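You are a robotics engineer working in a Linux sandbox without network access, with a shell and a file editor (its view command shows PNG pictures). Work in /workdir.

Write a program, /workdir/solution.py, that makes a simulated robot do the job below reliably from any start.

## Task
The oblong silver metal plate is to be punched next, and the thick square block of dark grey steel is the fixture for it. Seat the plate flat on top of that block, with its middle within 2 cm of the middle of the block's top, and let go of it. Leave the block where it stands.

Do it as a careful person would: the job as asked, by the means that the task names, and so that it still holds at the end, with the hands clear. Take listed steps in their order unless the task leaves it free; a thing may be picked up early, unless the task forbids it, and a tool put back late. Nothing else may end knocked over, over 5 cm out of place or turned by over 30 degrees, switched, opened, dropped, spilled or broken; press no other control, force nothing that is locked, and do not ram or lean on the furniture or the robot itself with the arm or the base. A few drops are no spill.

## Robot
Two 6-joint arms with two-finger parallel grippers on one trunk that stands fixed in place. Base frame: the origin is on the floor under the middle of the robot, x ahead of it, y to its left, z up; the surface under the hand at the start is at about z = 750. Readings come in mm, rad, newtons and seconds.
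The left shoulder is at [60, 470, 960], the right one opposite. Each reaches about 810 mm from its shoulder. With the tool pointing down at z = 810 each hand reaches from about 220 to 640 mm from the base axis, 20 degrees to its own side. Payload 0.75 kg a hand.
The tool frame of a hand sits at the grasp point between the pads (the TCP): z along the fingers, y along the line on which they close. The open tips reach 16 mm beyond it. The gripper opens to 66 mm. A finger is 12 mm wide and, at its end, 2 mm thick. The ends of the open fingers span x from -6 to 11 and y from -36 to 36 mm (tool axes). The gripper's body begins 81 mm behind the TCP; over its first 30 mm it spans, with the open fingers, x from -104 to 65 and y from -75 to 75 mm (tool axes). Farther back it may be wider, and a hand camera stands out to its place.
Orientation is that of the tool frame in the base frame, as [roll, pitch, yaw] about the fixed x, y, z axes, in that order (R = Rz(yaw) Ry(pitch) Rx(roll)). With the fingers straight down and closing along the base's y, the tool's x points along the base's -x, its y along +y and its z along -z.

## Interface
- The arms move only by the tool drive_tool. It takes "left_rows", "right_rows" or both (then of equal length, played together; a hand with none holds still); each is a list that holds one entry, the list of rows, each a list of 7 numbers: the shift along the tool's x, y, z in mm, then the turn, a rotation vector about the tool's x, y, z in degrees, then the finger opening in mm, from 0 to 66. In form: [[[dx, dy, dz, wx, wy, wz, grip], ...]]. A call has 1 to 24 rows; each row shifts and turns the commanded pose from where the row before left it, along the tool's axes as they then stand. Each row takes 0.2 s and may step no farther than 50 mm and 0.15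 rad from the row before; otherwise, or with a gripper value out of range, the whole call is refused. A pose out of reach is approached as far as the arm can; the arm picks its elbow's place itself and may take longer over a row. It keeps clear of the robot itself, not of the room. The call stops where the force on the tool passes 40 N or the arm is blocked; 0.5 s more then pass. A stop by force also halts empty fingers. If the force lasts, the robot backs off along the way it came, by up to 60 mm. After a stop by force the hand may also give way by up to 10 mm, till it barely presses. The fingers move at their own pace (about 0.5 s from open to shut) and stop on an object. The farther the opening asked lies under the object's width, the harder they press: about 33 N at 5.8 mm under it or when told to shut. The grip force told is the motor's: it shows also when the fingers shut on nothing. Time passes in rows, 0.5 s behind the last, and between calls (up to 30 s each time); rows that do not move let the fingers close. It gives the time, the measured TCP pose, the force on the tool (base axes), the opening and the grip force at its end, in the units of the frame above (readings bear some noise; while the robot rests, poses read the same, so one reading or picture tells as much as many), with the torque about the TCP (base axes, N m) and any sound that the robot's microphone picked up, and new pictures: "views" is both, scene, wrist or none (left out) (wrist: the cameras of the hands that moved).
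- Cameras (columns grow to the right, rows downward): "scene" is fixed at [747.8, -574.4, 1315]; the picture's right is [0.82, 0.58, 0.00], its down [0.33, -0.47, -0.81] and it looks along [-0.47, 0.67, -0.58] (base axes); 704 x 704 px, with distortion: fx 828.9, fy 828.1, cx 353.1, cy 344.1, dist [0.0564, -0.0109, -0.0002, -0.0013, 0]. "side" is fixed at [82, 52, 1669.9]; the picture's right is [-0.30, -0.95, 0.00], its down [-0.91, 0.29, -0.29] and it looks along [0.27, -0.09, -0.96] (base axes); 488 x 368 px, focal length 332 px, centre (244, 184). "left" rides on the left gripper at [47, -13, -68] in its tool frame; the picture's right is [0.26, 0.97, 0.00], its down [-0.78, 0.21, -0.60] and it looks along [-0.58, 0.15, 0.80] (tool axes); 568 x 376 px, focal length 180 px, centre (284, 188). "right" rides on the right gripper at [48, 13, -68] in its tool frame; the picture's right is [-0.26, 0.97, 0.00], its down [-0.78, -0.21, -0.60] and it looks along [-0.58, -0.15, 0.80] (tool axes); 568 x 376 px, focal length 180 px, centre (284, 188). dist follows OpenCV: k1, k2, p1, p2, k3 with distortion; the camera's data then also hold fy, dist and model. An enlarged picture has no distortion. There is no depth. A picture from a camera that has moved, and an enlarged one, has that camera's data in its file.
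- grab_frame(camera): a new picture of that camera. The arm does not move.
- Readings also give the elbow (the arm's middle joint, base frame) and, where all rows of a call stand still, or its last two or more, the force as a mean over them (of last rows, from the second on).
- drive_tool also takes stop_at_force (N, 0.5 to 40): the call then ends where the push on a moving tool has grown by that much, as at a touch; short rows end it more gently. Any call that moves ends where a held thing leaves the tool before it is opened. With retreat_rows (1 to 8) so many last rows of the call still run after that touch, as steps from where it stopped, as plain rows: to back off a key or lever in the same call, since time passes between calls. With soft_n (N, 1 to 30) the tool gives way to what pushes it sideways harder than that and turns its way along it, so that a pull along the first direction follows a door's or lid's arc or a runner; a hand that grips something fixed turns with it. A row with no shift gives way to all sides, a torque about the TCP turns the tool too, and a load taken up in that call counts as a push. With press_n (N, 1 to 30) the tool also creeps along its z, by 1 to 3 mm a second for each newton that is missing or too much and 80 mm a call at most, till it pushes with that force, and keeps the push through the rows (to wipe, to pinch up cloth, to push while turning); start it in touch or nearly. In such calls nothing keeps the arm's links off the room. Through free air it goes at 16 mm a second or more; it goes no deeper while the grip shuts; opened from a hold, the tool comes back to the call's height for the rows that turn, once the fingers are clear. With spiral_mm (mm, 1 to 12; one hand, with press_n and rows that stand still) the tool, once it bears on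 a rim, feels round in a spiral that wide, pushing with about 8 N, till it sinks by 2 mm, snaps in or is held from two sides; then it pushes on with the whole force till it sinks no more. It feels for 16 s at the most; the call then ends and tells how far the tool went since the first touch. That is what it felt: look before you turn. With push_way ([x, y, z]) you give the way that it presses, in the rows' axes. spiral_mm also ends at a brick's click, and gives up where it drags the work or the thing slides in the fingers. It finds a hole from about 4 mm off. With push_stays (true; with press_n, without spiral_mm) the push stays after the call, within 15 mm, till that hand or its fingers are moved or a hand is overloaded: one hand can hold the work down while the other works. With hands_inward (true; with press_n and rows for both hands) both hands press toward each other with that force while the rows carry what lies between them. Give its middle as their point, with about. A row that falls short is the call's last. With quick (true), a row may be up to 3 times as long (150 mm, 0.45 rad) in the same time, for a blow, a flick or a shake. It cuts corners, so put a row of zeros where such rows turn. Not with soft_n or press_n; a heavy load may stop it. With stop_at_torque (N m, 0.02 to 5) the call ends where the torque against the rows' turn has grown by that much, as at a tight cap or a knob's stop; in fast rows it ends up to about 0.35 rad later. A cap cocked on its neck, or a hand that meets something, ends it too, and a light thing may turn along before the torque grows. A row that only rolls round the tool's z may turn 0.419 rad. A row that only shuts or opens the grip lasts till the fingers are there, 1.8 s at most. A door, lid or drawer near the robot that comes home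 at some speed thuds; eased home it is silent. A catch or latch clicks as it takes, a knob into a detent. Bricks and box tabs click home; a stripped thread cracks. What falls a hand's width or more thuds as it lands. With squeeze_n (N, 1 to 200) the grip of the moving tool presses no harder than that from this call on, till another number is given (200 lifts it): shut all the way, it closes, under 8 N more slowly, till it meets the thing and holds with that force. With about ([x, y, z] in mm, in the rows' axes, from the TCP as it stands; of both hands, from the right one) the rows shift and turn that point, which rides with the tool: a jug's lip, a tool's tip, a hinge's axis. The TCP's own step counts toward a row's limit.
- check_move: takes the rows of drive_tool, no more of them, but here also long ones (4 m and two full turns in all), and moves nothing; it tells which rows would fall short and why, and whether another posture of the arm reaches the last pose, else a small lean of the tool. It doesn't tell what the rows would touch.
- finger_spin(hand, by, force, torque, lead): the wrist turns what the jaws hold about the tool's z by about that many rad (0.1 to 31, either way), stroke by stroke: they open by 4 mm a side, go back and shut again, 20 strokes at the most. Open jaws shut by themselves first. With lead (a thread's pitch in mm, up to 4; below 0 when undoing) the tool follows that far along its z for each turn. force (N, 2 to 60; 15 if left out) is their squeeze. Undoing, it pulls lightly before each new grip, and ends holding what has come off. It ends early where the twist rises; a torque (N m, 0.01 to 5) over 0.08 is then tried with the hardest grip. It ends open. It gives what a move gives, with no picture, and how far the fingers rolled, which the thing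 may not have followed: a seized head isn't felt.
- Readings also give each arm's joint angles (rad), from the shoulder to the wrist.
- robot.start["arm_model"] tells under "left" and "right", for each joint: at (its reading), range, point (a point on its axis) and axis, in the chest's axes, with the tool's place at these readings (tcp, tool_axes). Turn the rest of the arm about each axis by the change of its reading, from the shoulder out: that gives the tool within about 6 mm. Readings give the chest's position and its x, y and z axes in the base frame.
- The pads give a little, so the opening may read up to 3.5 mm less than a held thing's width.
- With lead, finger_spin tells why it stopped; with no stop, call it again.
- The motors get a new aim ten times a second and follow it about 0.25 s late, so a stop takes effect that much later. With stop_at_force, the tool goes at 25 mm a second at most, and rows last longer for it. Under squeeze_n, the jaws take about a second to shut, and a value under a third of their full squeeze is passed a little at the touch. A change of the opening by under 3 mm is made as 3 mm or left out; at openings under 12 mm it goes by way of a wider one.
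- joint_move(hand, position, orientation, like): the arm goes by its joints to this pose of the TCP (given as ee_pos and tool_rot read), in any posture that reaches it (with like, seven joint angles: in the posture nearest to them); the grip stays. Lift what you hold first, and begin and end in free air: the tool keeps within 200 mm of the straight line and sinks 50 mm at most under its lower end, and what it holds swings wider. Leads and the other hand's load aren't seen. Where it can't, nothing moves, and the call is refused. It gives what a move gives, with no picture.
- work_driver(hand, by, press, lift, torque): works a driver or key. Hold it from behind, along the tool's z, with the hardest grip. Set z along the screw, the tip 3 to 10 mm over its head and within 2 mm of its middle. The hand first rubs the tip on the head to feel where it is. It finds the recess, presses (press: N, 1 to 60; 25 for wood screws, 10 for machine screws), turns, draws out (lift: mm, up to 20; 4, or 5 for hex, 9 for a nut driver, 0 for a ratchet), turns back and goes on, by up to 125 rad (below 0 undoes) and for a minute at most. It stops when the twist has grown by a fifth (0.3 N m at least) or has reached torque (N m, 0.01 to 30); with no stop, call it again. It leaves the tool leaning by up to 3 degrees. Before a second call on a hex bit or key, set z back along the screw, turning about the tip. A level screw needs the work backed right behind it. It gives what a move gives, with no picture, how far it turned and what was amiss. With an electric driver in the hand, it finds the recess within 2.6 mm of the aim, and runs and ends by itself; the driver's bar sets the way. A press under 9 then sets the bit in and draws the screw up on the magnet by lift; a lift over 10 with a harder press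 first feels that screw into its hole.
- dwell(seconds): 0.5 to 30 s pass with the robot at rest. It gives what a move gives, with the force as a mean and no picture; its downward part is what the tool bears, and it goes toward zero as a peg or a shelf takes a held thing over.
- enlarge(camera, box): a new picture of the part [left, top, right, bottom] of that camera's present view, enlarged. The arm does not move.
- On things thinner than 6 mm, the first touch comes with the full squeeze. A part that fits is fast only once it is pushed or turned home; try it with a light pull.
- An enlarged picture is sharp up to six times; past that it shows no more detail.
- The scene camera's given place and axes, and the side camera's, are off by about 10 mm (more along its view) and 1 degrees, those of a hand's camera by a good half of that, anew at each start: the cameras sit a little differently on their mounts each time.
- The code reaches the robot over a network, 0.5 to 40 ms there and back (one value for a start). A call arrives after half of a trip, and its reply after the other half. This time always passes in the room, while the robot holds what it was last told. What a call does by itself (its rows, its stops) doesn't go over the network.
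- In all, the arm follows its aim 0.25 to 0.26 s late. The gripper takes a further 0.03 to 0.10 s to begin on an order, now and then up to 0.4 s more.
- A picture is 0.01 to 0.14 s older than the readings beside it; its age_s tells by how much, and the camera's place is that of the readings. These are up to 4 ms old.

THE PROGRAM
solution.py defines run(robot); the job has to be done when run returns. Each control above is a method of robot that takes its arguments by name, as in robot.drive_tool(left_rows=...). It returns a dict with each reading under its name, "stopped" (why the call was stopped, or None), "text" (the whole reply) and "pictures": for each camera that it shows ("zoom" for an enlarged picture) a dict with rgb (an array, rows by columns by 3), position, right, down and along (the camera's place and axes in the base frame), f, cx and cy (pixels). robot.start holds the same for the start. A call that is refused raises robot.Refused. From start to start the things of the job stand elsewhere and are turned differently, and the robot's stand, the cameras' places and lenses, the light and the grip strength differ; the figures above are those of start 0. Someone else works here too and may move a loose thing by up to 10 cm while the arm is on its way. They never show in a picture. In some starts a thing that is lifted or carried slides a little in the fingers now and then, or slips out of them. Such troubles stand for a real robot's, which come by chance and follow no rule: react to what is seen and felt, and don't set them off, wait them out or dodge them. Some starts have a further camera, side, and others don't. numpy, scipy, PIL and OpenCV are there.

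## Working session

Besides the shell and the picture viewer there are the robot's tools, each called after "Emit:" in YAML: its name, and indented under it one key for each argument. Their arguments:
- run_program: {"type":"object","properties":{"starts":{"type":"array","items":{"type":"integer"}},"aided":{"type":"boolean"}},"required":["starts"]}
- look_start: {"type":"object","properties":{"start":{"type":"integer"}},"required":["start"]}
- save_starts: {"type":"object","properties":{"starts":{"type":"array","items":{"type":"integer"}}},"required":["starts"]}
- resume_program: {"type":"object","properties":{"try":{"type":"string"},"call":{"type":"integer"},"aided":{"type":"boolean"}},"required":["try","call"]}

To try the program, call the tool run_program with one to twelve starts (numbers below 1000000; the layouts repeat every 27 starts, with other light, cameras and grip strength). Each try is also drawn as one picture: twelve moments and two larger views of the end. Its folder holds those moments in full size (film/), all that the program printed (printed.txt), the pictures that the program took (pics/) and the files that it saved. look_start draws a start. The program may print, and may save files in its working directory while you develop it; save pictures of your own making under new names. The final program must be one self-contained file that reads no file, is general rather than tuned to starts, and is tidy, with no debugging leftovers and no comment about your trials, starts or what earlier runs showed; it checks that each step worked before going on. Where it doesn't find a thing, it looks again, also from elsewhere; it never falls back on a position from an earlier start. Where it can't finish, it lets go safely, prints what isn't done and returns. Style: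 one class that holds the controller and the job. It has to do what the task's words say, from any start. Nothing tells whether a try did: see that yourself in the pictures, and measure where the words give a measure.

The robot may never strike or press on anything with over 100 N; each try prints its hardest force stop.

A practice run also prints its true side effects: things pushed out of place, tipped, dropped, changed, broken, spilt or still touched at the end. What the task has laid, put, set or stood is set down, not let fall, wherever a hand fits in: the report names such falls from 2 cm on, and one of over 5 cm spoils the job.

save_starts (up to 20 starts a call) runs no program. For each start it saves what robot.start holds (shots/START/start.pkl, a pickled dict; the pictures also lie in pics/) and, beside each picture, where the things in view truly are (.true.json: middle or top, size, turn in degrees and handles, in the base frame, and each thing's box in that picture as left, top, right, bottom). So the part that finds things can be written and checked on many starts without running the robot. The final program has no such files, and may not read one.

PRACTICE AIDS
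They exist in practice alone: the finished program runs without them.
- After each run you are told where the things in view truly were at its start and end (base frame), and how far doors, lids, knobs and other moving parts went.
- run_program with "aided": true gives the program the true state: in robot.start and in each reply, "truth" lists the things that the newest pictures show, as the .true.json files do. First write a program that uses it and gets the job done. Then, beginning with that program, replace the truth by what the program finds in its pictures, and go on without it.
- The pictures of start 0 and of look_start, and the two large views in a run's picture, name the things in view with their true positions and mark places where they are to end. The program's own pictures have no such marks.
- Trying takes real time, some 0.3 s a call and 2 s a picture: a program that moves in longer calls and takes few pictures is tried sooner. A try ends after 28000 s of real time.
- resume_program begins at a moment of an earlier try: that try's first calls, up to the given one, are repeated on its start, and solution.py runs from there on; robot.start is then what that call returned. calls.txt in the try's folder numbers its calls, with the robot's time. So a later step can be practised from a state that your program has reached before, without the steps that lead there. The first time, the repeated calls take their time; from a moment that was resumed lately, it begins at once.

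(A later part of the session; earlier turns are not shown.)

```bash
cd /workdir; cat dev/sol.py
```

```text
"""Seat the oblong metal plate in the pocket of the steel punching block.

Lengths are in mm. A pose is a 4 x 4 matrix in the base frame; that of the plate or the block sits at the middle
of its top. An edge model is an array whose rows hold a point, the edge's direction, its normal, and the sign of
the step in brightness along that normal (0: either).
"""
from itertools import islice
from types import SimpleNamespace

import cv2
import numpy as np
from scipy.ndimage import gaussian_filter1d
from scipy.spatial import Delaunay
from scipy.spatial.transform import Rotation

UP = np.array([0.0, 0.0, 1.0])
TABLE = 750.0
PLATE, PLATE_THICK, ENGRAVED = np.array([40.0, 41.5]), 4.5, 29.3
FINDERS = np.array([[-10.3, 10.3, 0], [10.3, 10.3, 0], [10.3, -10.3, 0]])  # the three squares engraved on the plate
RINGS = ((4.35, 1), (3.07, -1), (1.72, 1))
BLOCK, BLOCK_HIGH, POCKET, POCKET_DEEP, POCKET_BORDER = 72.0, 20.0, 42.0, 2.5, 46.4
FEWEST_EDGES = 18  # edge points that a fit needs
FAINT, CLEAR = 0.012, 0.1  # the least steps in shade that count as a mark and as an outline
BLACK, WHITE = 3.6, 5.85  # shades: darker than steel ever looks, and burnt out

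HANDS = ("left", "right")
JOINTS = [0, 1, 3, 4, 5, 6]  # waist, shoulder, elbow, forearm roll, wrist pitch, wrist roll
SHOULDER, ELBOW, FOREARM, WRIST_PITCH = 1, 2, 3, 4
FRICTION = np.array([2, 15, 5, 4, 4, 4]) * 1e-3  # how far a moving joint trails its aim, rad
WRIST = (0, 0, -200)  # where the wrist's axes meet, tool frame
FINGERTIP = np.array([5.0, 0.0, 16.0])  # the corner that a leaning hand touches with, tool frame
PLATE_BODY = np.array([[x, y, z] for x in (-21.2, 21.2) for y in (-22, 22) for z in (0, -PLATE_THICK)])
FINGER_BODY = np.array([[x, y, 17] for x in (-7, 7) for y in (-1.5, 3.5)]
                       + [[x, y, -29] for x in (-24, 17) for y in (-1.5, 24)])
HAND_BALLS = np.array([[x, y * side, z, radius] for side in (1, -1) for x, y, z, radius in (
    (3, 20, -1, 20), (0, 35, -31, 22), (6, 37, -59, 28), (44, 13, -76, 20),  # round the fingers and the camera
    (0, 75, -81, 15), (65, 25, -81, 15), (65, 25, -111, 15), (-104, 25, -81, 15))])  # and round the gripper's body
PLINTH_FRONT, PLINTH_TOP = 181.0, 825.0  # the robot's own base plate
PRESSING_ROOM = 20.0  # needed over it, since a pressing hand is aimed well below where it is
BESIDE = 25.8  # from the plate's middle to where a nudge begins
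LEANS = np.radians([0, 10, 15, 20, 25, 30, 35, 40, 45])
FINE_STRAIN = 1.3  # beyond this an arm is too stretched for seating the plate
CLEAR_LEANS = np.radians([14, 34])  # outside these the hand's camera has a poor view of the block
DIP = np.radians(6)  # how far the plate's far edge hangs as it is lowered
FLAT = 1.5  # degrees of tilt that the camera cannot tell from none
NUDGE_PLAY = {1: 2.2, 0: 5.5, -1: 4.5}  # travel that leaning fingertips need to push an edge ahead, aside or back
MOST_NUDGES = 7  # each of them may shift the block a little
MOST_ATTEMPTS = 18
FINGERS_DOWN = np.diag([-1.0, 1.0, -1.0, 1.0])
OPEN, AJAR = 66.0, 56.0
HOVER = 100.0


def frame(R, p=(0, 0, 0)):
    T = np.eye(4)
    T[:3, :3], T[:3, 3] = R, p
    return T


def from_axes(axes, p):
    """The pose with these axes, made exactly square."""
    return frame(Rotation.from_matrix(np.transpose(axes)).as_matrix(), p)


def turn(w):
    return Rotation.from_rotvec(w).as_matrix()


def level(x, y, z, yaw=0.0):
    return frame(turn(UP * yaw), (x, y, z))


def quarter(k):
    return level(0, 0, 0, k * np.pi / 2)


def pitched(angle):
    """The turn that dips the x axis by this angle."""
    return frame(turn([0, angle, 0]))


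def apply(T, X):
    return np.asarray(X, float) @ T[:3, :3].T + T[:3, 3]


def relative(A, B):
    """Pose B as seen from A."""
    return np.linalg.inv(A) @ B


def difference(A, B):
    """The shift and the turn, in base axes, that take pose B to pose A."""
    return np.r_[A[:3, 3] - B[:3, 3], Rotation.from_matrix(A[:3, :3] @ B[:3, :3].T).as_rotvec()]


def apart(A, B):
    return np.linalg.norm(A[:2, 3] - B[:2, 3])


def yaw_of(T):
    return np.arctan2(T[1, 0], T[0, 0])


def tilt_of(T):
    return np.degrees(np.arctan2(np.hypot(*T[:2, 2]), T[2, 2]))


def squared(T, like):
    """T, turned by quarters to face most nearly as the other pose does."""
    return T @ quarter(round(yaw_of(relative(T, like)) / (np.pi / 2)))


def headroom(T):
    """How far a hand can sink from this tool pose before it meets the plinth."""
    x, _, z = apply(T, HAND_BALLS[:, :3]).T
    overlap = HAND_BALLS[:, 3] ** 2 - np.maximum(x - PLINTH_FRONT, 0) ** 2
    return (z - np.sqrt(abs(overlap)))[overlap > 0].min(initial=np.inf) - PLINTH_TOP


def crowding(T):
    """A cost for the room that a hand lacks for pressing down from this tool pose."""
    return 0.05 * np.clip(PRESSING_ROOM - headroom(T), 0, 1.5 * PRESSING_ROOM)


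def damped_step(J, wanted, weights, costs):
    """The change of the joints that gives most of the wanted motion for the least of their own."""
    J = J * weights[:, None]
    return np.linalg.solve(J.T @ J + np.diag(costs ** 2.0), J.T @ (weights * wanted))


def spread(half, step):
    return np.arange(-round(half / step), round(half / step) + 1) * step


def project(pic, X):
    d = np.asarray(X) - pic["position"]
    depth = d @ pic["along"]
    x, y = d @ pic["right"] / np.maximum(depth, 5), d @ pic["down"] / np.maximum(depth, 5)
    if pic.get("dist") is not None:
        k1, k2, p1, p2, k3 = pic["dist"]
        r = np.minimum(x * x + y * y, 1.0)
        x, y = x * k + 2 * p1 * x * y + p2 * (r + 2 * x * x), y * k + 2 * p2 * x * y + p1 * (r + 2 * y * y)
    uv = np.stack([pic["cx"] - 0.5 + pic["f"] * x, pic["cy"] - 0.5 + pic.get("fy", pic["f"]) * y], -1)
    return np.where(depth[..., None] < 5, -1e4, uv)


def inside(pic, uv):
    return ((uv >= 1) & (uv <= np.array(pic["rgb"].shape[1::-1]) - 2)).all(-1)


def camera_pose(pic):
    return from_axes([pic["right"], pic["down"], pic["along"]], pic["position"])


def resolution(pic, T):
    """Pixels per millimetre at T."""
    return pic["f"] / max((T[:3, 3] - pic["position"]) @ pic["along"], 5)


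def brightness(pic):
    """The picture's grey values, stretched near white, where only the dimmest colour still holds detail."""
    if "grey" not in pic:
        rgb = pic["rgb"].astype(np.float32)
        pic["grey"] = rgb.mean(2) + 4 * np.maximum(rgb.min(2) - 230, 0)
    return pic["grey"]


def shade(pic, uv, blur):
    """The logarithm of the brightness at these pixels."""
    grey = brightness(pic)
    if blur > 0.4:
        grey = cv2.GaussianBlur(grey, (0, 0), min(blur, 12))
    return np.log(cv2.remap(grey, uv.astype(np.float32), None, cv2.INTER_LINEAR, borderMode=cv2.BORDER_REPLICATE) + 15)


def top_view(pic, T, half, step):
    """The plane z = 0 of T as the picture shows it, rows along y and columns along x, and where it is in view."""
    x, y = np.meshgrid(spread(half, step), spread(half, step))
    uv = project(pic, apply(T, np.stack([x, y, 0 * x], -1)))
    return shade(pic, uv, 0.35 * step * resolution(pic, T)), inside(pic, uv)


def variance(view, size):
    return np.maximum(cv2.blur(view ** 2, (size, size)) - cv2.blur(view, (size, size)) ** 2, 0)


def side_steps(view, step, half, span, slack):
    """For a square round each pixel: the fall and the rise in brightness going outward over each of its sides."""
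    steps, long, thick, shift = [], round(2 * span / step) | 1, 2 * round(slack / step) + 1, round(half / step)
    for axis, order, size, kernel in ((1, (1, 0), (1, long), (1, thick)), (0, (0, 1), (long, 1), (thick, 1))):
        slope = cv2.blur(cv2.Sobel(view, cv2.CV_32F, *order, scale=0.25), size)
        rising, falling = (cv2.dilate(s, np.ones(kernel, np.uint8)) for s in (slope, -slope))
        steps += [np.roll([falling, rising], -shift, axis + 1), np.roll([rising, falling], shift, axis + 1)]
    return np.maximum(steps, 0)


def rate_plate(views, step, slack):
    """How much each pixel of a top view looks like the middle of a small even square with a darker field on it."""
    sides = side_steps(views[0], step, PLATE.mean() / 2, 13, slack)
    field = side_steps(views[0], step, ENGRAVED / 2, 13, 1.5)
    edges = np.vstack([np.maximum(sides[:, 0], 0.5 * sides[:, 1]), field[:, 1]])
    return (edges / (edges + 0.03)).prod(0) ** 0.25 * np.exp(-variance(views[0], 21) / 0.2 ** 2)


def rate_block(views, step, slack):
    """How much each pixel looks like the middle of an even, darker box with a pocket, in views at its top and its foot."""
    top, foot = (side_steps(view, step, BLOCK / 2, 30, slack) for view in views)
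    sides = np.maximum(top, 0.7 * foot)
    edge, pocket = np.maximum(0.5 * sides[:, 0], sides[:, 1]), side_steps(views[0], step, POCKET / 2, 18, slack).max(1)
    shape = (edge / (edge + 0.2)).prod(0) ** 0.25 * (0.5 + (pocket / (pocket + 0.02)).mean(0))
    return shape * (0.2 + np.exp(-variance(views[0], 41) / 0.3 ** 2))


def find_squares(pic, centre, half, heights, rate, slack, step=1.5):
    """Level poses round centre at which the picture may show the thing, the likeliest first."""
    views, seen = zip(*(top_view(pic, level(*centre, z), half, step) for z in heights))
    n, found, best = len(views[0]), [], []
    for yaw in range(0, 90, 5):
        M = cv2.getRotationMatrix2D(((n - 1) / 2,) * 2, yaw, 1)
        rating = rate([cv2.warpAffine(view, M, (n, n), borderMode=cv2.BORDER_REPLICATE) for view in views], step, slack)
        rating *= cv2.warpAffine(seen[0].astype(np.float32), M, (n, n))
        peaks = np.argwhere((rating == cv2.dilate(rating, np.ones((9, 9), np.uint8))) & (rating > 0.1))
        for row, column in sorted(peaks, key=lambda peak: -rating[tuple(peak)])[:40]:
            spot = (np.array([column, row]) - (n - 1) / 2) * step
            found.append((rating[row, column], level(*centre, heights[0], np.radians(yaw)) @ level(*spot, 0)))
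    for _, T in sorted(found, key=lambda candidate: -candidate[0]):
        if all(apart(T, other) > 16 for other in best):
            best.append(T)
            yield T


def square_edges(half, z, count, sign, span=0.85, centre=(0, 0)):
    rows = []
    for normal in np.array([[1, 0], [0, 1], [-1, 0], [0, -1]]):
        along = np.array([-normal[1], normal[0]])
        for s in np.linspace(-span, span, count):
            rows.append([*(centre + (normal + s * along) * half), z, *along, 0, *normal, 0, sign])
    return np.array(rows, float)


def find_edges(pic, T, edges, reach):
    """For each edge point: how far along its normal the picture's edge lies, and how strong it is (nan: not seen)."""
    res = resolution(pic, T)
    step = max(reach / 16, 0.35 / res)
    s = spread(reach + 3.5 * step, step)
    point, along, normal = (edges[:, None, None, i:i + 3] for i in (0, 3, 6))
    uv = project(pic, apply(T, point + s[:, None] * normal + np.linspace(-0.6, 0.6, 5)[:, None, None] * along))
    line = shade(pic, uv.reshape(len(edges), -1, 2), 0.5 * step * res).reshape(len(edges), 5, -1).mean(1)
    line = gaussian_filter1d(line, 1.0, axis=1)
    rise = line[:, 4:] - line[:, :-4]
    rise = np.where(edges[:, 9:] == 0, abs(rise), rise * edges[:, 9:])
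    before, here, after, s = rise[:, :-2], rise[:, 1:-1], rise[:, 2:], s[3:-3]
    strength = np.where((here >= before) & (here > after), np.maximum(here, 0), 0)
    offset = s + step * np.clip(0.5 * (before - after) / np.minimum(before - 2 * here + after, -1e-9), -1, 1)
    best = np.arange(len(edges)), np.argmax(np.sqrt(strength) * np.exp(-0.7 * (s / reach) ** 2), 1)
    return offset[best], np.where(inside(pic, uv).all((1, 2)) & (line.min(1) < WHITE), strength[best], np.nan)


def solve_pose(pic, T, edges, offset, strength, scale, prior):
    """Move T till the edges lie at these offsets. Also gives the strength of each edge that fits, else 0 or nan."""
    points, res = edges[:, :3] + offset[:, None] * edges[:, 6:9], resolution(pic, T)
    target = project(pic, apply(T, points))
    along = project(pic, apply(T, points + 0.1 * edges[:, 3:6])) - target
    normal = along[:, ::-1] * [1, -1] / (np.linalg.norm(along, axis=1, keepdims=True) + 1e-9)

    def misses(x):
        M = T @ frame(turn(x[:3] / 30), x[3:])
        miss = ((project(pic, apply(M, edges[:, :3])) - target) * normal).sum(1) / max(scale * res, 0.5)
        return M, np.r_[miss, 10 * np.cross(M[:3, 2], prior[:3, 2]), 0.05 * (M[:3, 3] - prior[:3, 3])]

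    x, n = np.zeros(6), len(edges)
    M, miss = misses(x)
    J = np.stack([misses(d)[1] - miss for d in np.eye(6) * 0.01], 1) / 0.01
    for soft in (5, 2.5, 1.5, 1, 1):
        weight = np.r_[np.clip(np.nan_to_num(strength) / 0.04, 0, 1) / (1 + (miss[:n] / soft) ** 2) ** 1.5, np.ones(6)]
        x -= np.linalg.solve(J.T @ (J * weight[:, None]) + 1e-3 * np.eye(6), J.T @ (weight * miss))
        M, miss = misses(x)
    return M, strength * (abs(miss[:n]) < 2)


def fit_edges(pic, T, edges, reaches, prior):
    fits = np.zeros(len(edges))
    for reach in reaches if len(edges) >= FEWEST_EDGES else ():
        T, fits = solve_pose(pic, T, edges, *find_edges(pic, T, edges, reach), 0.2 * reach, prior)
    return T, fits


def fit_finders(pic, T, wide, step=0.3):
    """The plate's pose within wide of T, from its three engraved squares, or None."""
    d = np.maximum.outer(abs(spread(5, step)), abs(spread(5, step)))
    finder = cv2.GaussianBlur(-sum(sign * (d < half) for half, sign in RINGS).astype(np.float32), (0, 0), 0.8)
    view, seen = top_view(pic, T, wide + 18, step)
    margin = len(d) // 2
    match = np.pad(cv2.matchTemplate(view, finder, cv2.TM_CCOEFF_NORMED) * seen[margin:-margin, margin:-margin], 50)
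    near = cv2.dilate(match, np.ones((17, 17), np.uint8))
    corners = [np.round(apply(quarter(k), FINDERS)[:, 1::-1] / step).astype(int) for k in range(4)]
    total = np.array([np.prod([np.roll(np.maximum(near, 0), -c, (0, 1)) for c in three], 0) for three in corners])
    k, *middle = np.unravel_index(total.argmax(), total.shape)
    if total.max() < 0.25 ** 3:
        return None
    spots = []
    for row, column in middle + corners[k]:
        peak = cv2.minMaxLoc(match[row - 8:row + 9, column - 8:column + 9])[3]
        spots.append([*(np.array([column - 8, row - 8]) + peak - (len(match) - 1) / 2) * step, 0])
    across = np.subtract(spots[1], spots[0]) + turn(UP * -np.pi / 2) @ np.subtract(spots[1], spots[2])
    guess = level(*np.mean(spots[::2], 0), np.arctan2(across[1], across[0]))
    marks = np.vstack([square_edges(half, 0, 3, sign, 0.55, c[:2]) for c in FINDERS for half, sign in RINGS])
    shifts = np.repeat(apply(np.linalg.inv(guess), spots) - FINDERS, len(marks) // 3, 0)
    prior = T @ guess
    T = solve_pose(pic, prior, marks, (shifts * marks[:, 6:9]).sum(1), np.ones(len(marks)), 0.4, prior)[0]
    for reach in (0.9, 0.7, 0.5, 0.4):
        offset, strength = find_edges(pic, T, marks, reach)
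        bloom = (marks[:, 9] * offset).reshape(3, -1).mean(1)  # glare thins dark lines
        offset -= marks[:, 9] * np.repeat(bloom, len(marks) // 3)
        T, fits = solve_pose(pic, T, marks, offset, strength, 0.2 * reach, prior)
    return T if np.mean(fits > FAINT) > 0.88 and tilt_of(T) < 50 else None


def fit_plate(pic, T, wide):
    """The plate's pose within wide of T or of a place somewhat nearer to the camera or farther from it, or None."""
    poses = (fit_finders(pic, level(*nearer * (pic["position"] - T[:3, 3])) @ T, wide) for nearer in (0, 0.15, -0.17))
    return next((pose for pose in poses if pose is not None), None)


def block_edges(pic, T, screens):
    """The block's outer edges and those of its pocket, as far as the camera sees them past these convex bodies."""
    eye, half = apply(np.linalg.inv(T), pic["position"]), BLOCK / 2
    foot = square_edges(half, -BLOCK_HIGH, 10, 0, 0.93)
    outer = [square_edges(half - 0.15, -0.15, 14, 0, 0.93), foot[foot[:, 6:9] @ eye > half + 0.15 * eye[2]]]
    for corner in np.array([[1, 1, 0], [1, -1, 0], [-1, 1, 0], [-1, -1, 0]]) * half:
        if (np.sign(corner) * eye > half + 0.15 * eye[2]).any():
            across = np.cross(UP, corner - eye)
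            outer.append([[*(corner - z * UP), *UP, *across / np.linalg.norm(across), 0] for z in np.linspace(3, 17, 4)])
    lip, floor = square_edges(POCKET / 2, 0, 9, 0), square_edges(POCKET / 2, -POCKET_DEEP, 9, -1)
    facing = POCKET / 2 - lip[:, 6:9] @ eye > 0.35 * eye[2]
    lip[facing, 9] = 1
    groups = [np.vstack(outer), np.vstack([square_edges(POCKET_BORDER / 2, 0, 9, 1), lip, floor[facing]])]
    for corners in screens:
        outline = Delaunay(project(pic, corners))
        groups = [edges[outline.find_simplex(project(pic, apply(T, edges[:, :3]))) < 0] for edges in groups]
    return groups


def search_edges(pic, T, edges, wide, deep, step=2.0):
    """The few poses within wide of T and deep of its height at which most of the edges lie on steps in brightness."""
    sigma = max(0.55 * step * resolution(pic, T), 0.6)
    grey = cv2.GaussianBlur(np.log(brightness(pic) + 15), (0, 0), sigma)
    slope = np.dstack([cv2.Sobel(grey, cv2.CV_32F, *order, scale=0.3 * sigma) for order in ((1, 0), (0, 1))])
    along = project(pic, apply(T, edges[:, :3] + 0.1 * edges[:, 3:6])) - project(pic, apply(T, edges[:, :3]))
    along /= np.linalg.norm(along, axis=1, keepdims=True) + 1e-9
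    distance = np.linalg.norm(T[:3, 3] - pic["position"])
    ray = (T[:3, 3] - pic["position"]) / distance
    side = np.cross(ray, pic["down"]) / np.linalg.norm(np.cross(ray, pic["down"]))
    shifts = np.stack(np.meshgrid(spread(wide, step), spread(wide, step), spread(1.8 * wide, step * distance / 45)), -1)
    shifts = shifts.reshape(-1, 3) @ np.array([side, np.cross(ray, side), ray])
    shifts = shifts[abs(shifts[:, 2]) <= deep]
    found, best = [], []
    for yaw in spread(0.12, step / 35):
        M = T @ level(0, 0, 0, yaw)
        uv = project(pic, apply(M, edges[:, :3]) + shifts[:, None])
        g = cv2.remap(slope, uv.astype(np.float32), None, cv2.INTER_LINEAR)
        rise = abs(g[..., 0] * along[:, 1] - g[..., 1] * along[:, 0]) - abs((g * along).sum(2))
        score = (np.maximum(rise, 0) / (abs(rise) + 0.25)).mean(1)
        found += [(score[i], level(*shifts[i]) @ M) for i in np.argsort(-score)[:100]]
    for _, M in sorted(found, key=lambda candidate: -candidate[0]):
        spots = project(pic, apply(M, edges[::7, :3]))
        if len(best) < 9 and all(abs(spots - other).max() > 5 * sigma for _, other in best):
            best.append((M, spots))
    return [M for M, _ in best]


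def fit_block(pic, T, wide, deep, screens):
    """The block's pose within wide of T and deep of its height, or None. The outline counts more than the pocket."""
    outer, pocket = block_edges(pic, T, screens)
    if len(outer) < FEWEST_EDGES:
        return None
    best, most = None, -np.inf
    for guess in [T, *search_edges(pic, T, np.vstack([outer, pocket[pocket[:, 2] == 0][::2]]), wide, deep)]:
        M = fit_edges(pic, guess, block_edges(pic, guess, screens)[0], (4, 2.8, 1.8, 1.2), guess)[0]
        outer, pocket = block_edges(pic, M, screens)
        M, fits = fit_edges(pic, M, np.vstack([outer, pocket]), (0.9, 0.7), guess)
        outline, marks = np.split(fits, [len(outer)])
        good = np.sum(outline > CLEAR) + 0.4 * np.sum(marks > FAINT)
        bad = np.sum(outline <= CLEAR) + 0.4 * np.sum(marks <= FAINT)
        sound = np.sum(outline > CLEAR) > max(0.45 * len(outer), FEWEST_EDGES) and good > 1.9 * bad
        plausible = tilt_of(M) < 12 and abs(M[2, 3] - T[2, 3]) < deep and np.median(top_view(pic, M, 30, 3)[0]) > BLACK
        score = good - 1.5 * bad - 2 * tilt_of(relative(T, M)) - 6 * abs(M[2, 3] - T[2, 3]) / deep
        if sound and plausible and score > most:
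            best, most = M, score
    return best


def find_fingers(shots):
    """How far from their drawn place the open fingertips lie in these (picture, tool pose) pairs, and how clearly."""
    points, outward = [], []
    for side in (1, -1):
        near, far = np.array([5, side * OPEN / 2, 16]), np.array([-5, side * OPEN / 2, 16])
        for start, run, out in ((near, far - near, (0, -side, 0)), (far, (-6.7, 1.8 * side, -18), (0, -side, 0)),
                                (near + (0, 2 * side, 0), (3.8, 7.7 * side, -18), (1, 0, 0.3))):
            points += [start + s * np.array(run) for s in np.linspace(0.08, 0.92, 8)]
            outward += [out] * 8
    points, outward, shift = np.array(points), 0.5 * np.array(outward), np.array([4.0, 0, 0])
    for half, step in ((15, 1.0), (1.2, 0.2)):
        tries = shift + np.stack(np.meshgrid(*[spread(half, step)] * 3), -1).reshape(-1, 3)
        score = np.zeros(len(tries))
        for pic, tool in shots:
            finger, behind = (shade(pic, project(pic, apply(tool, tries[:, None] + X)), 0.3 * resolution(pic, tool))
                              for X in (points - outward, points + outward))
            step = behind - finger
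            score += (np.where(step > 0, step, -0.5 * step) / (abs(step) + 0.3)).mean(1) / len(shots)
        shift = tries[score.argmax()]
    return shift, score.max()
```

```bash
cd /workdir; sed -n 1,330p dev/cls.py
```

```text
class PlateSeater:
    """Finds the plate and the block, lowers the plate into the block's pocket and works it home."""

    def __init__(self, robot):
        self.robot, self.now = robot, robot.start
        self.pictures = dict(robot.start["pictures"])
        self.known = {"plate": None, "block": None}
        self.held = None  # the plate's pose in the tool frame while it is gripped
        self.nudges = 0
        self.blind = []  # tool poses from which a thing was looked for in vain
        self.arms = {}
        chest = from_axes(self.now["chest axes"], self.now["chest position"])
        for hand in HANDS:
            model = self.now["arm_model"][hand]
            at, axes = np.array(model["at"])[JOINTS], np.array(model["axis"])[JOINTS] @ chest[:3, :3].T
            self.arm = self.arms[hand] = SimpleNamespace(
                name=hand, at=at, aim=at, free=4.5, grip=OPEN, tip=FINGERTIP, limits=np.array(model["range"])[JOINTS],
                points=apply(chest, model["point"])[JOINTS], axes=axes / np.linalg.norm(axes, axis=1, keepdims=True),
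                tool=chest @ from_axes(model["tool_axes"], model["tcp"]))
            self.arm.mount = relative(self.pose(), camera_pose(self.pictures[hand]))
            self.arm.shots = [(self.pictures[hand], self.pose())]

    # The working arm's geometry

    def reading(self, name):
        return self.now[f"{self.arm.name}_{name}"]

    def pose(self):
        return frame(Rotation.from_euler("xyz", self.reading("tool_rot")).as_matrix(), self.reading("ee_pos"))

    def forward(self, q, point=(0, 0, 0)):
        """The tool's pose at these joint angles, and the Jacobian of one of its points."""
        arm, T, axes, points = self.arm, np.eye(4), [], []
        for axis, pivot, R in zip(arm.axes, arm.points, turn(arm.axes * (q - arm.at)[:, None])):
            axes.append(T[:3, :3] @ axis)
            points.append(apply(T, pivot))
            T = T @ frame(R, pivot - R @ pivot)
        T = T @ arm.tool
        return T, np.hstack([np.cross(axes, apply(T, point) - points), axes]).T

    def joints(self):
        """The joint angles that agree best with both their own readings and the tool's."""
        read, weights = np.array(self.reading("joint angles"))[JOINTS], np.array([1, 1, 1, 200, 200, 200])
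        T, J = self.forward(read)
        return read + damped_step(J, difference(self.pose(), T), weights, np.full(6, 200))

    def push(self):
        """The downward force that the shoulder works with, against its own friction and whatever the hand bears on."""
        way = self.forward(self.joints(), WRIST)[1][:3, SHOULDER]
        return way @ self.reading("ft_force") / way[2]

    def posture(self, T):
        """The joint angles for this tool pose, with the elbow up and the wrist bent down, or None."""
        arm = self.arm
        to, start = T[:2, 3] - arm.points[0, :2], arm.tool[:2, 3] - arm.points[0, :2]
        q = np.array([arm.at[0] + arm.axes[0, 2] * np.angle(complex(*to) / complex(*start)), 0.6, 1.3, 0, 1, 0])
        F, J = self.forward(q)
        q[-1] = yaw_of(relative(F, T)) * (J[3:, -1] @ F[:3, 2])
        for _ in range(25):
            F, J = self.forward(q)
            step = np.linalg.lstsq(J, difference(T, F), rcond=None)[0]
            if abs(step).max() < 1e-5:
                free = ((q > arm.limits[:, 0] + 0.06) & (q < arm.limits[:, 1] - 0.06)).all()
                return q if free and q[WRIST_PITCH] > 0.15 and abs(q[FOREARM]) < 1.6 else None
            q = q + step * min(1, 0.3 / abs(step).max())
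        return None

    def reach(self, T, lean, back=0):
        """The tool pose that puts the fingertips at T, or so far back from it, leaning along its x."""
        return T @ pitched(-lean) @ FINGERS_DOWN @ level(*(-self.arm.tip - back * UP))

    def strain(self, T):
        """How awkward this tool pose is for the arm; infinite where it is out of reach or too near the plinth."""
        q = self.posture(T)
        if q is None or headroom(T) < 0:
            return np.inf
        lean = np.radians(tilt_of(T @ FINGERS_DOWN))
        bend = lean + 4 * abs(lean - np.clip(lean, *CLEAR_LEANS)) + 0.2 * abs(q[FOREARM]) + 0.05 * abs(q[-1])
        stretch = 1.2 * max(1.3 - q[ELBOW], 0) + 4 * max(0.9 - q[ELBOW], 0) + 3 * max(0.35 - q[WRIST_PITCH], 0)
        return bend + stretch + crowding(T)

    def cost(self, T):
        """The strain of this tool pose, and more where the camera has failed again and again, as it does in glare."""
        misses = sum(apart(T, P) < 60 and np.linalg.norm(difference(T, P)[3:]) < 0.3 for P in self.blind)
        return self.strain(T) + 0.7 * max(misses - 1, 0)

    def stances(self, T, back=0, dip=0.0):
        """The cost of reaching for T with each lean from each of its four sides."""
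        return {(lean, k): self.cost(self.reach(T @ quarter(k), lean - dip, back)) for lean in LEANS for k in range(4)}

    def stance(self, T, back=0):
        """The easiest lean for reaching for T, and the quarter turn to go with it."""
        stances = self.stances(T, back)
        if min(stances.values()) == np.inf:
            raise RuntimeError("a thing lies out of reach")
        return min(stances, key=stances.get)

    def hindrance(self, T):
        """The cost of the plinth being in the way of a nudge along the x axis of a block at T."""
        return crowding(self.reach(T @ level(-BESIDE, 0, 0), CLEAR_LEANS[0]))

    def distance(self, hand, T):
        return np.linalg.norm(T[:2, 3] - self.arms[hand].points[SHOULDER, :2])

    # Moving

    def send(self, aims):
        """Command the joints to these aims in turn, in rows of the size that the robot takes."""
        arm, steps = self.arm, []
        for start, aim in zip([arm.aim, *aims], aims):
            shift, swing = np.linalg.norm((self.forward(start)[1] @ (aim - start)).reshape(2, 3), axis=1)
            count = int(max(shift / 36, swing / 0.11, abs(aim - start).max() / 0.12)) + 1
            steps += list(np.linspace(start, aim, count + 1)[1:])
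        for i in range(0, len(steps), 24):
            poses = [self.forward(q)[0] for q in [arm.aim, *steps[i:i + 24]]]
            rows = [[*D[:3, 3].tolist(), *Rotation.from_matrix(D[:3, :3]).as_rotvec(degrees=True).tolist(), arm.grip]
                    for D in map(relative, poses, poses[1:])]
            self.now = self.robot.drive_tool(**{f"{arm.name}_rows": [rows]})
            arm.aim = self.joints() if self.now["stopped"] else steps[i:i + 24][-1]
            if self.held is not None:
                self.known["plate"] = self.pose() @ self.held
            if self.now["stopped"]:
                raise RuntimeError(f"the arm was stopped: {self.now['stopped']}")

    def move(self, T):
        """Take the tool straight to T, each joint's aim ahead of it by what its friction takes."""
        start, goal = self.joints(), self.posture(T)
        if goal is None:
            raise RuntimeError("a pose is out of reach")
        line = np.linspace(self.pose()[:3, 3], T[:3, 3], int(np.linalg.norm(difference(T, self.pose())[:3]) / 25) + 3)
        last, ahead, aims = start, self.arm.aim - start, []
        for q, place in zip(np.linspace(start, goal, len(line))[1:], line[1:]):
            for _ in range(3):
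                F, J = self.forward(q)
                q[:3] += np.linalg.solve(J[:3, :3], place - F[:3, 3])
            wanted = np.where(abs(q - last) > 4e-4, np.sign(q - last) * FRICTION, ahead)
            aims += [last + wanted] * int(abs(wanted - ahead).max() > 0.012) + [q + wanted]
            last, ahead = q, wanted
        self.send(aims + aims[-1:])
        self.arm.aim, self.arm.free = self.joints() + ahead, np.clip(self.push(), 4.5, 8)
        if np.linalg.norm(difference(T, self.pose())[:3]) > 25:
            raise RuntimeError("the hand fell short of its place")

    def creep(self, T, point, tolerance, newtons=4, steps=14):
        """Lead a point of the tool to its place in T by small steps, never upward, and pressing down only so hard.

        The tolerances hold along the hand's heading, across it and downward. True if the hand bears on something.
        """
        axes, arm = turn(UP * yaw_of(T @ FINGERS_DOWN)), self.arm
        slack = int(max(arm.free - self.push(), 0))  # steps that only take up the shoulder's friction, a newton each
        for _ in range(steps + slack):
            error, spare = difference(T @ level(*point), self.pose() @ level(*point)), arm.free + newtons - self.push()
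            error[2] = min(error[2], 0) if spare > 0 else 0
            if (abs(error[:3] @ axes) < tolerance).all() and abs(error[5]) < 0.009:
                break
            wanted = np.r_[axes @ np.clip(0.6 * error[:3] @ axes, -2, 2), 0.6 * error[3:]]
            wanted[2] = max(wanted[2], -0.5 - 0.3 * max(spare, 0))
            J, weights = self.forward(self.joints(), point)[1], np.array([1, 1, 1, 25, 25, 60])
            step = damped_step(J, wanted, weights, np.array([30, 30, 30, 8, 8, 8]))
            if step[SHOULDER] < 0:  # turning the shoulder back would first have to undo its large friction
                step = damped_step(J, wanted, weights, np.array([30, 1e5, 30, 8, 8, 8]))
            self.send([arm.aim + step])
        return self.push() > arm.free + newtons / 2

    def lift(self, height):
        """Raise the hand by the shoulder alone, so that it scrapes along nothing."""
        shoulder, goal = np.eye(6)[SHOULDER], self.pose()[2, 3] + height
        aim = self.joints() - FRICTION * shoulder
        for _ in range(4):
            aim = aim + shoulder * (goal - self.pose()[2, 3]) / self.forward(self.joints())[1][2, SHOULDER]
            self.send([aim])
            if self.pose()[2, 3] > goal - 3 - 0.15 * height:
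                return
        raise RuntimeError("the hand did not come up")

        if opening != self.arm.grip:
            self.arm.grip, self.held = float(opening), None
            self.send([self.arm.aim] * 2)

    def let_go(self):
        self.set_grip(np.round(self.reading("opening")) + 8)
        self.lift(25)

    def holding(self):
        return self.held is not None and self.reading("opening") > 2.5

    def park(self, hand):
        """Take a hand up and out to its own side."""
        self.arm = self.arms[hand]
        side = self.arm.points[SHOULDER, 1]
        if self.pose()[2, 3] < TABLE + 140:
            self.lift(TABLE + 160 - self.pose()[2, 3])
        if self.pose()[1, 3] / side < 0.9:
            self.move(self.reach(level(390, side, TABLE + 235), 0))

    def work_with(self, hand):
        self.park(HANDS[hand == "left"])
        self.arm = self.arms[hand]

    # Seeing

    def placed(self, camera, pic):
        """The picture, with a hand's camera put where the tool's reading has it, so that sight and motion agree."""
        if camera not in HANDS:
            return pic
        return dict(pic, **dict(zip(("right", "down", "along", "position"), (self.pose() @ self.arm.mount)[:3].T)))

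    def grab(self, camera):
        pic = self.placed(camera, self.robot.grab_frame(camera=camera)["pictures"][camera])
        if camera in HANDS and self.arm.grip == OPEN:
            self.arm.shots.append((pic, self.pose()))
        return pic

    def zoom(self, camera, T, radius):
        """An enlarged picture of the disc of this radius round T."""
        view = self.placed(camera, self.pictures[camera])
        size = np.array(view["rgb"].shape[1::-1])
        rim = project(view, [apply(T @ quarter(k / 2), (radius, 0, 0)) for k in range(8)])
        half = np.clip((np.ptp(rim, axis=0) / size).max(), 1 / 6, 1) * size / 2
        middle = np.clip((rim.min(0) + rim.max(0)) / 2, half, size - half)
        box = [int(round(edge)) for edge in (*(middle - half), *(middle + half))]
        return self.placed(camera, self.robot.enlarge(camera=camera, box=box)["pictures"]["zoom"])

    def measure(self, camera, thing, guess, wide):
        """Note the pose of the thing within wide of the guess, and of the plate if that is near. Gives what was seen."""
        pic, seen, screens = self.zoom(camera, guess, wide + (28 if thing == "plate" else 52)), {}, []
        plate = guess if thing == "plate" else self.known["plate"]
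        if plate is not None and apart(plate, guess) < 70:
            seen["plate"] = fit_plate(pic, plate, wide + 8)
            screens.append(apply(plate if seen["plate"] is None else seen["plate"], PLATE_BODY))
        if camera in HANDS:
            finger = FINGER_BODY + (0, self.reading("opening") / 2, 0)
            screens += [apply(self.pose(), finger * (1, side, 1) + self.arm.tip - FINGERTIP) for side in (1, -1)]
        if thing == "block":
            seen["block"] = fit_block(pic, guess, wide, 12 if self.held is not None else 3 * wide, screens)
        seen = {name: T for name, T in seen.items() if T is not None}
        self.known.update(seen)
        if self.held is not None and camera in HANDS and "plate" in seen:
            self.held = relative(self.pose(), seen["plate"])
        return seen

    def lose_sight(self, thing):
        self.blind.append(self.pose())
        raise RuntimeError(f"the {thing} is not seen where it was")

    def look(self, thing, wide, *also):
        """Measure the thing again with the hand's camera, where it was last seen."""
        seen = self.measure(self.arm.name, thing, self.known[thing], wide)
        for name in (thing, *also):
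            if name not in seen:
                self.lose_sight(name)

    def search(self, camera, thing, centre, half):
        """Try the likeliest spots round centre in a new picture. True if the thing is at one of them."""
        heights, rate = ([TABLE + 5], rate_plate) if thing == "plate" else ([TABLE + BLOCK_HIGH, TABLE], rate_block)
        spots = find_squares(self.grab(camera), centre, half, heights, rate, 4.5 if camera in HANDS else 1.5)
        near = (T for T in spots if T[0, 3] > PLINTH_FRONT - 20 and min(self.distance(hand, T) for hand in HANDS) < 760)
        return any(thing in self.measure(camera, thing, T, 14) for T in islice(near, 6))

    def lookouts(self):
        """The fixed cameras, the same with the arms aside, and last each hand's camera from place to place."""
        fixed = [(camera, (450, 0), 620) for camera in ("scene", "side") if camera in self.pictures]
        yield from fixed
        for hand in HANDS:
            self.park(hand)
        yield from fixed
        for hand, side in zip(HANDS, (1, -1)):
            self.work_with(hand)
            for x, y in ((330, 300), (330, 30), (520, 80), (520, 350)):
                self.move(self.reach(level(x, y * side, TABLE + 10), np.radians(25), 170))
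                yield hand, (x, y * side), 220

    def locate(self, thing):
        if not any(self.search(camera, thing, centre, half) for camera, centre, half in self.lookouts()):
            raise RuntimeError(f"the {thing} is nowhere to be seen")

    def inspect(self, thing):
        """Bring the hand's camera over the thing and measure it; forget its place if it is not about there."""
        T = self.known[thing]
        T = level(*T[:2, 3], TABLE + (BLOCK_HIGH if apart(T, self.known["block"]) < 45 else 5), yaw_of(T))
        self.known[thing] = None
        lean, k = self.stance(T, HOVER)
        self.move(self.reach(T @ quarter(k), lean, HOVER))
        if not (self.search(self.arm.name, thing, T[:2, 3], 180) or thing in self.measure(self.arm.name, thing, T, 18)):
            self.lose_sight(thing)

    # The job

    def grips(self, hand):
        """The cost of each lean and side with which this hand could take the plate and seat it, or pass it on."""
        self.arm, plate, block = self.arms[hand], self.known["plate"], self.known["block"]
        seats, hovers, costs = self.stances(block, dip=DIP), self.stances(plate, HOVER), {}
        for (lean, k), take in self.stances(plate).items():
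            seat = min(seats[lean, side] + self.hindrance(block @ quarter(side)) for side in range(4))
            tips = apply(relative(block, plate @ quarter(k)), [[x, y, 0] for x in (-18, 8) for y in (-38, 38)])
            blocked = ((abs(tips[:, :2]) < BLOCK / 2 + 3).all(1) & (tips[:, 2] < -6)).any()
            lengthwise = k % 2 == 0
            seating = seat if seat < FINE_STRAIN else 2.5
            costs[lean, k] = max(take, hovers[lean, k]) + seating + 3 * lengthwise + 6 * blocked
        return costs

    def pushes(self, hand):
        """The cost of each lean and side from which this hand could nudge the plate home.

        Its length is a close fit, so a raised end goes in only if it is pushed ahead, borne down by the leaning fingers.
        """
        self.arm, plate, block = self.arms[hand], self.known["plate"], self.known["block"]
        rise = np.degrees(relative(block, plate)[2, 1])
        sides = range(4) if abs(rise) < FLAT else [3 if rise > 0 else 1]
        looks, touches = (self.stances(squared(T, plate)) for T in (block, self.raised_edge()[0]))
        return {(lean, k): max(looks[lean, k], min(touches[lean, k], 6)) + 3 * (k not in sides) for lean, k in looks}

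    def survey(self):
        """Find both things, choose the hand, and let its camera measure them and its own fingertips."""
        for thing in self.known:
            if self.known[thing] is None:
                self.locate(thing)
        plate, block = self.known["plate"], self.known["block"]
        costs = self.pushes if self.over_pocket() else self.grips
        self.work_with(min(HANDS, key=lambda hand: min(costs(hand).values())))
        for thing in ("plate", "block") if apart(plate, block) < 100 else ("block", "plate"):
            if thing == "plate" or self.distance(self.arm.name, block) < 700:
                self.inspect(thing)
        self.arm.tip = FINGERTIP + find_fingers(self.arm.shots[-4:])[0]

    def on_block(self):
        """The plate's pose on the block, turned by quarters to its nearest fit."""
```

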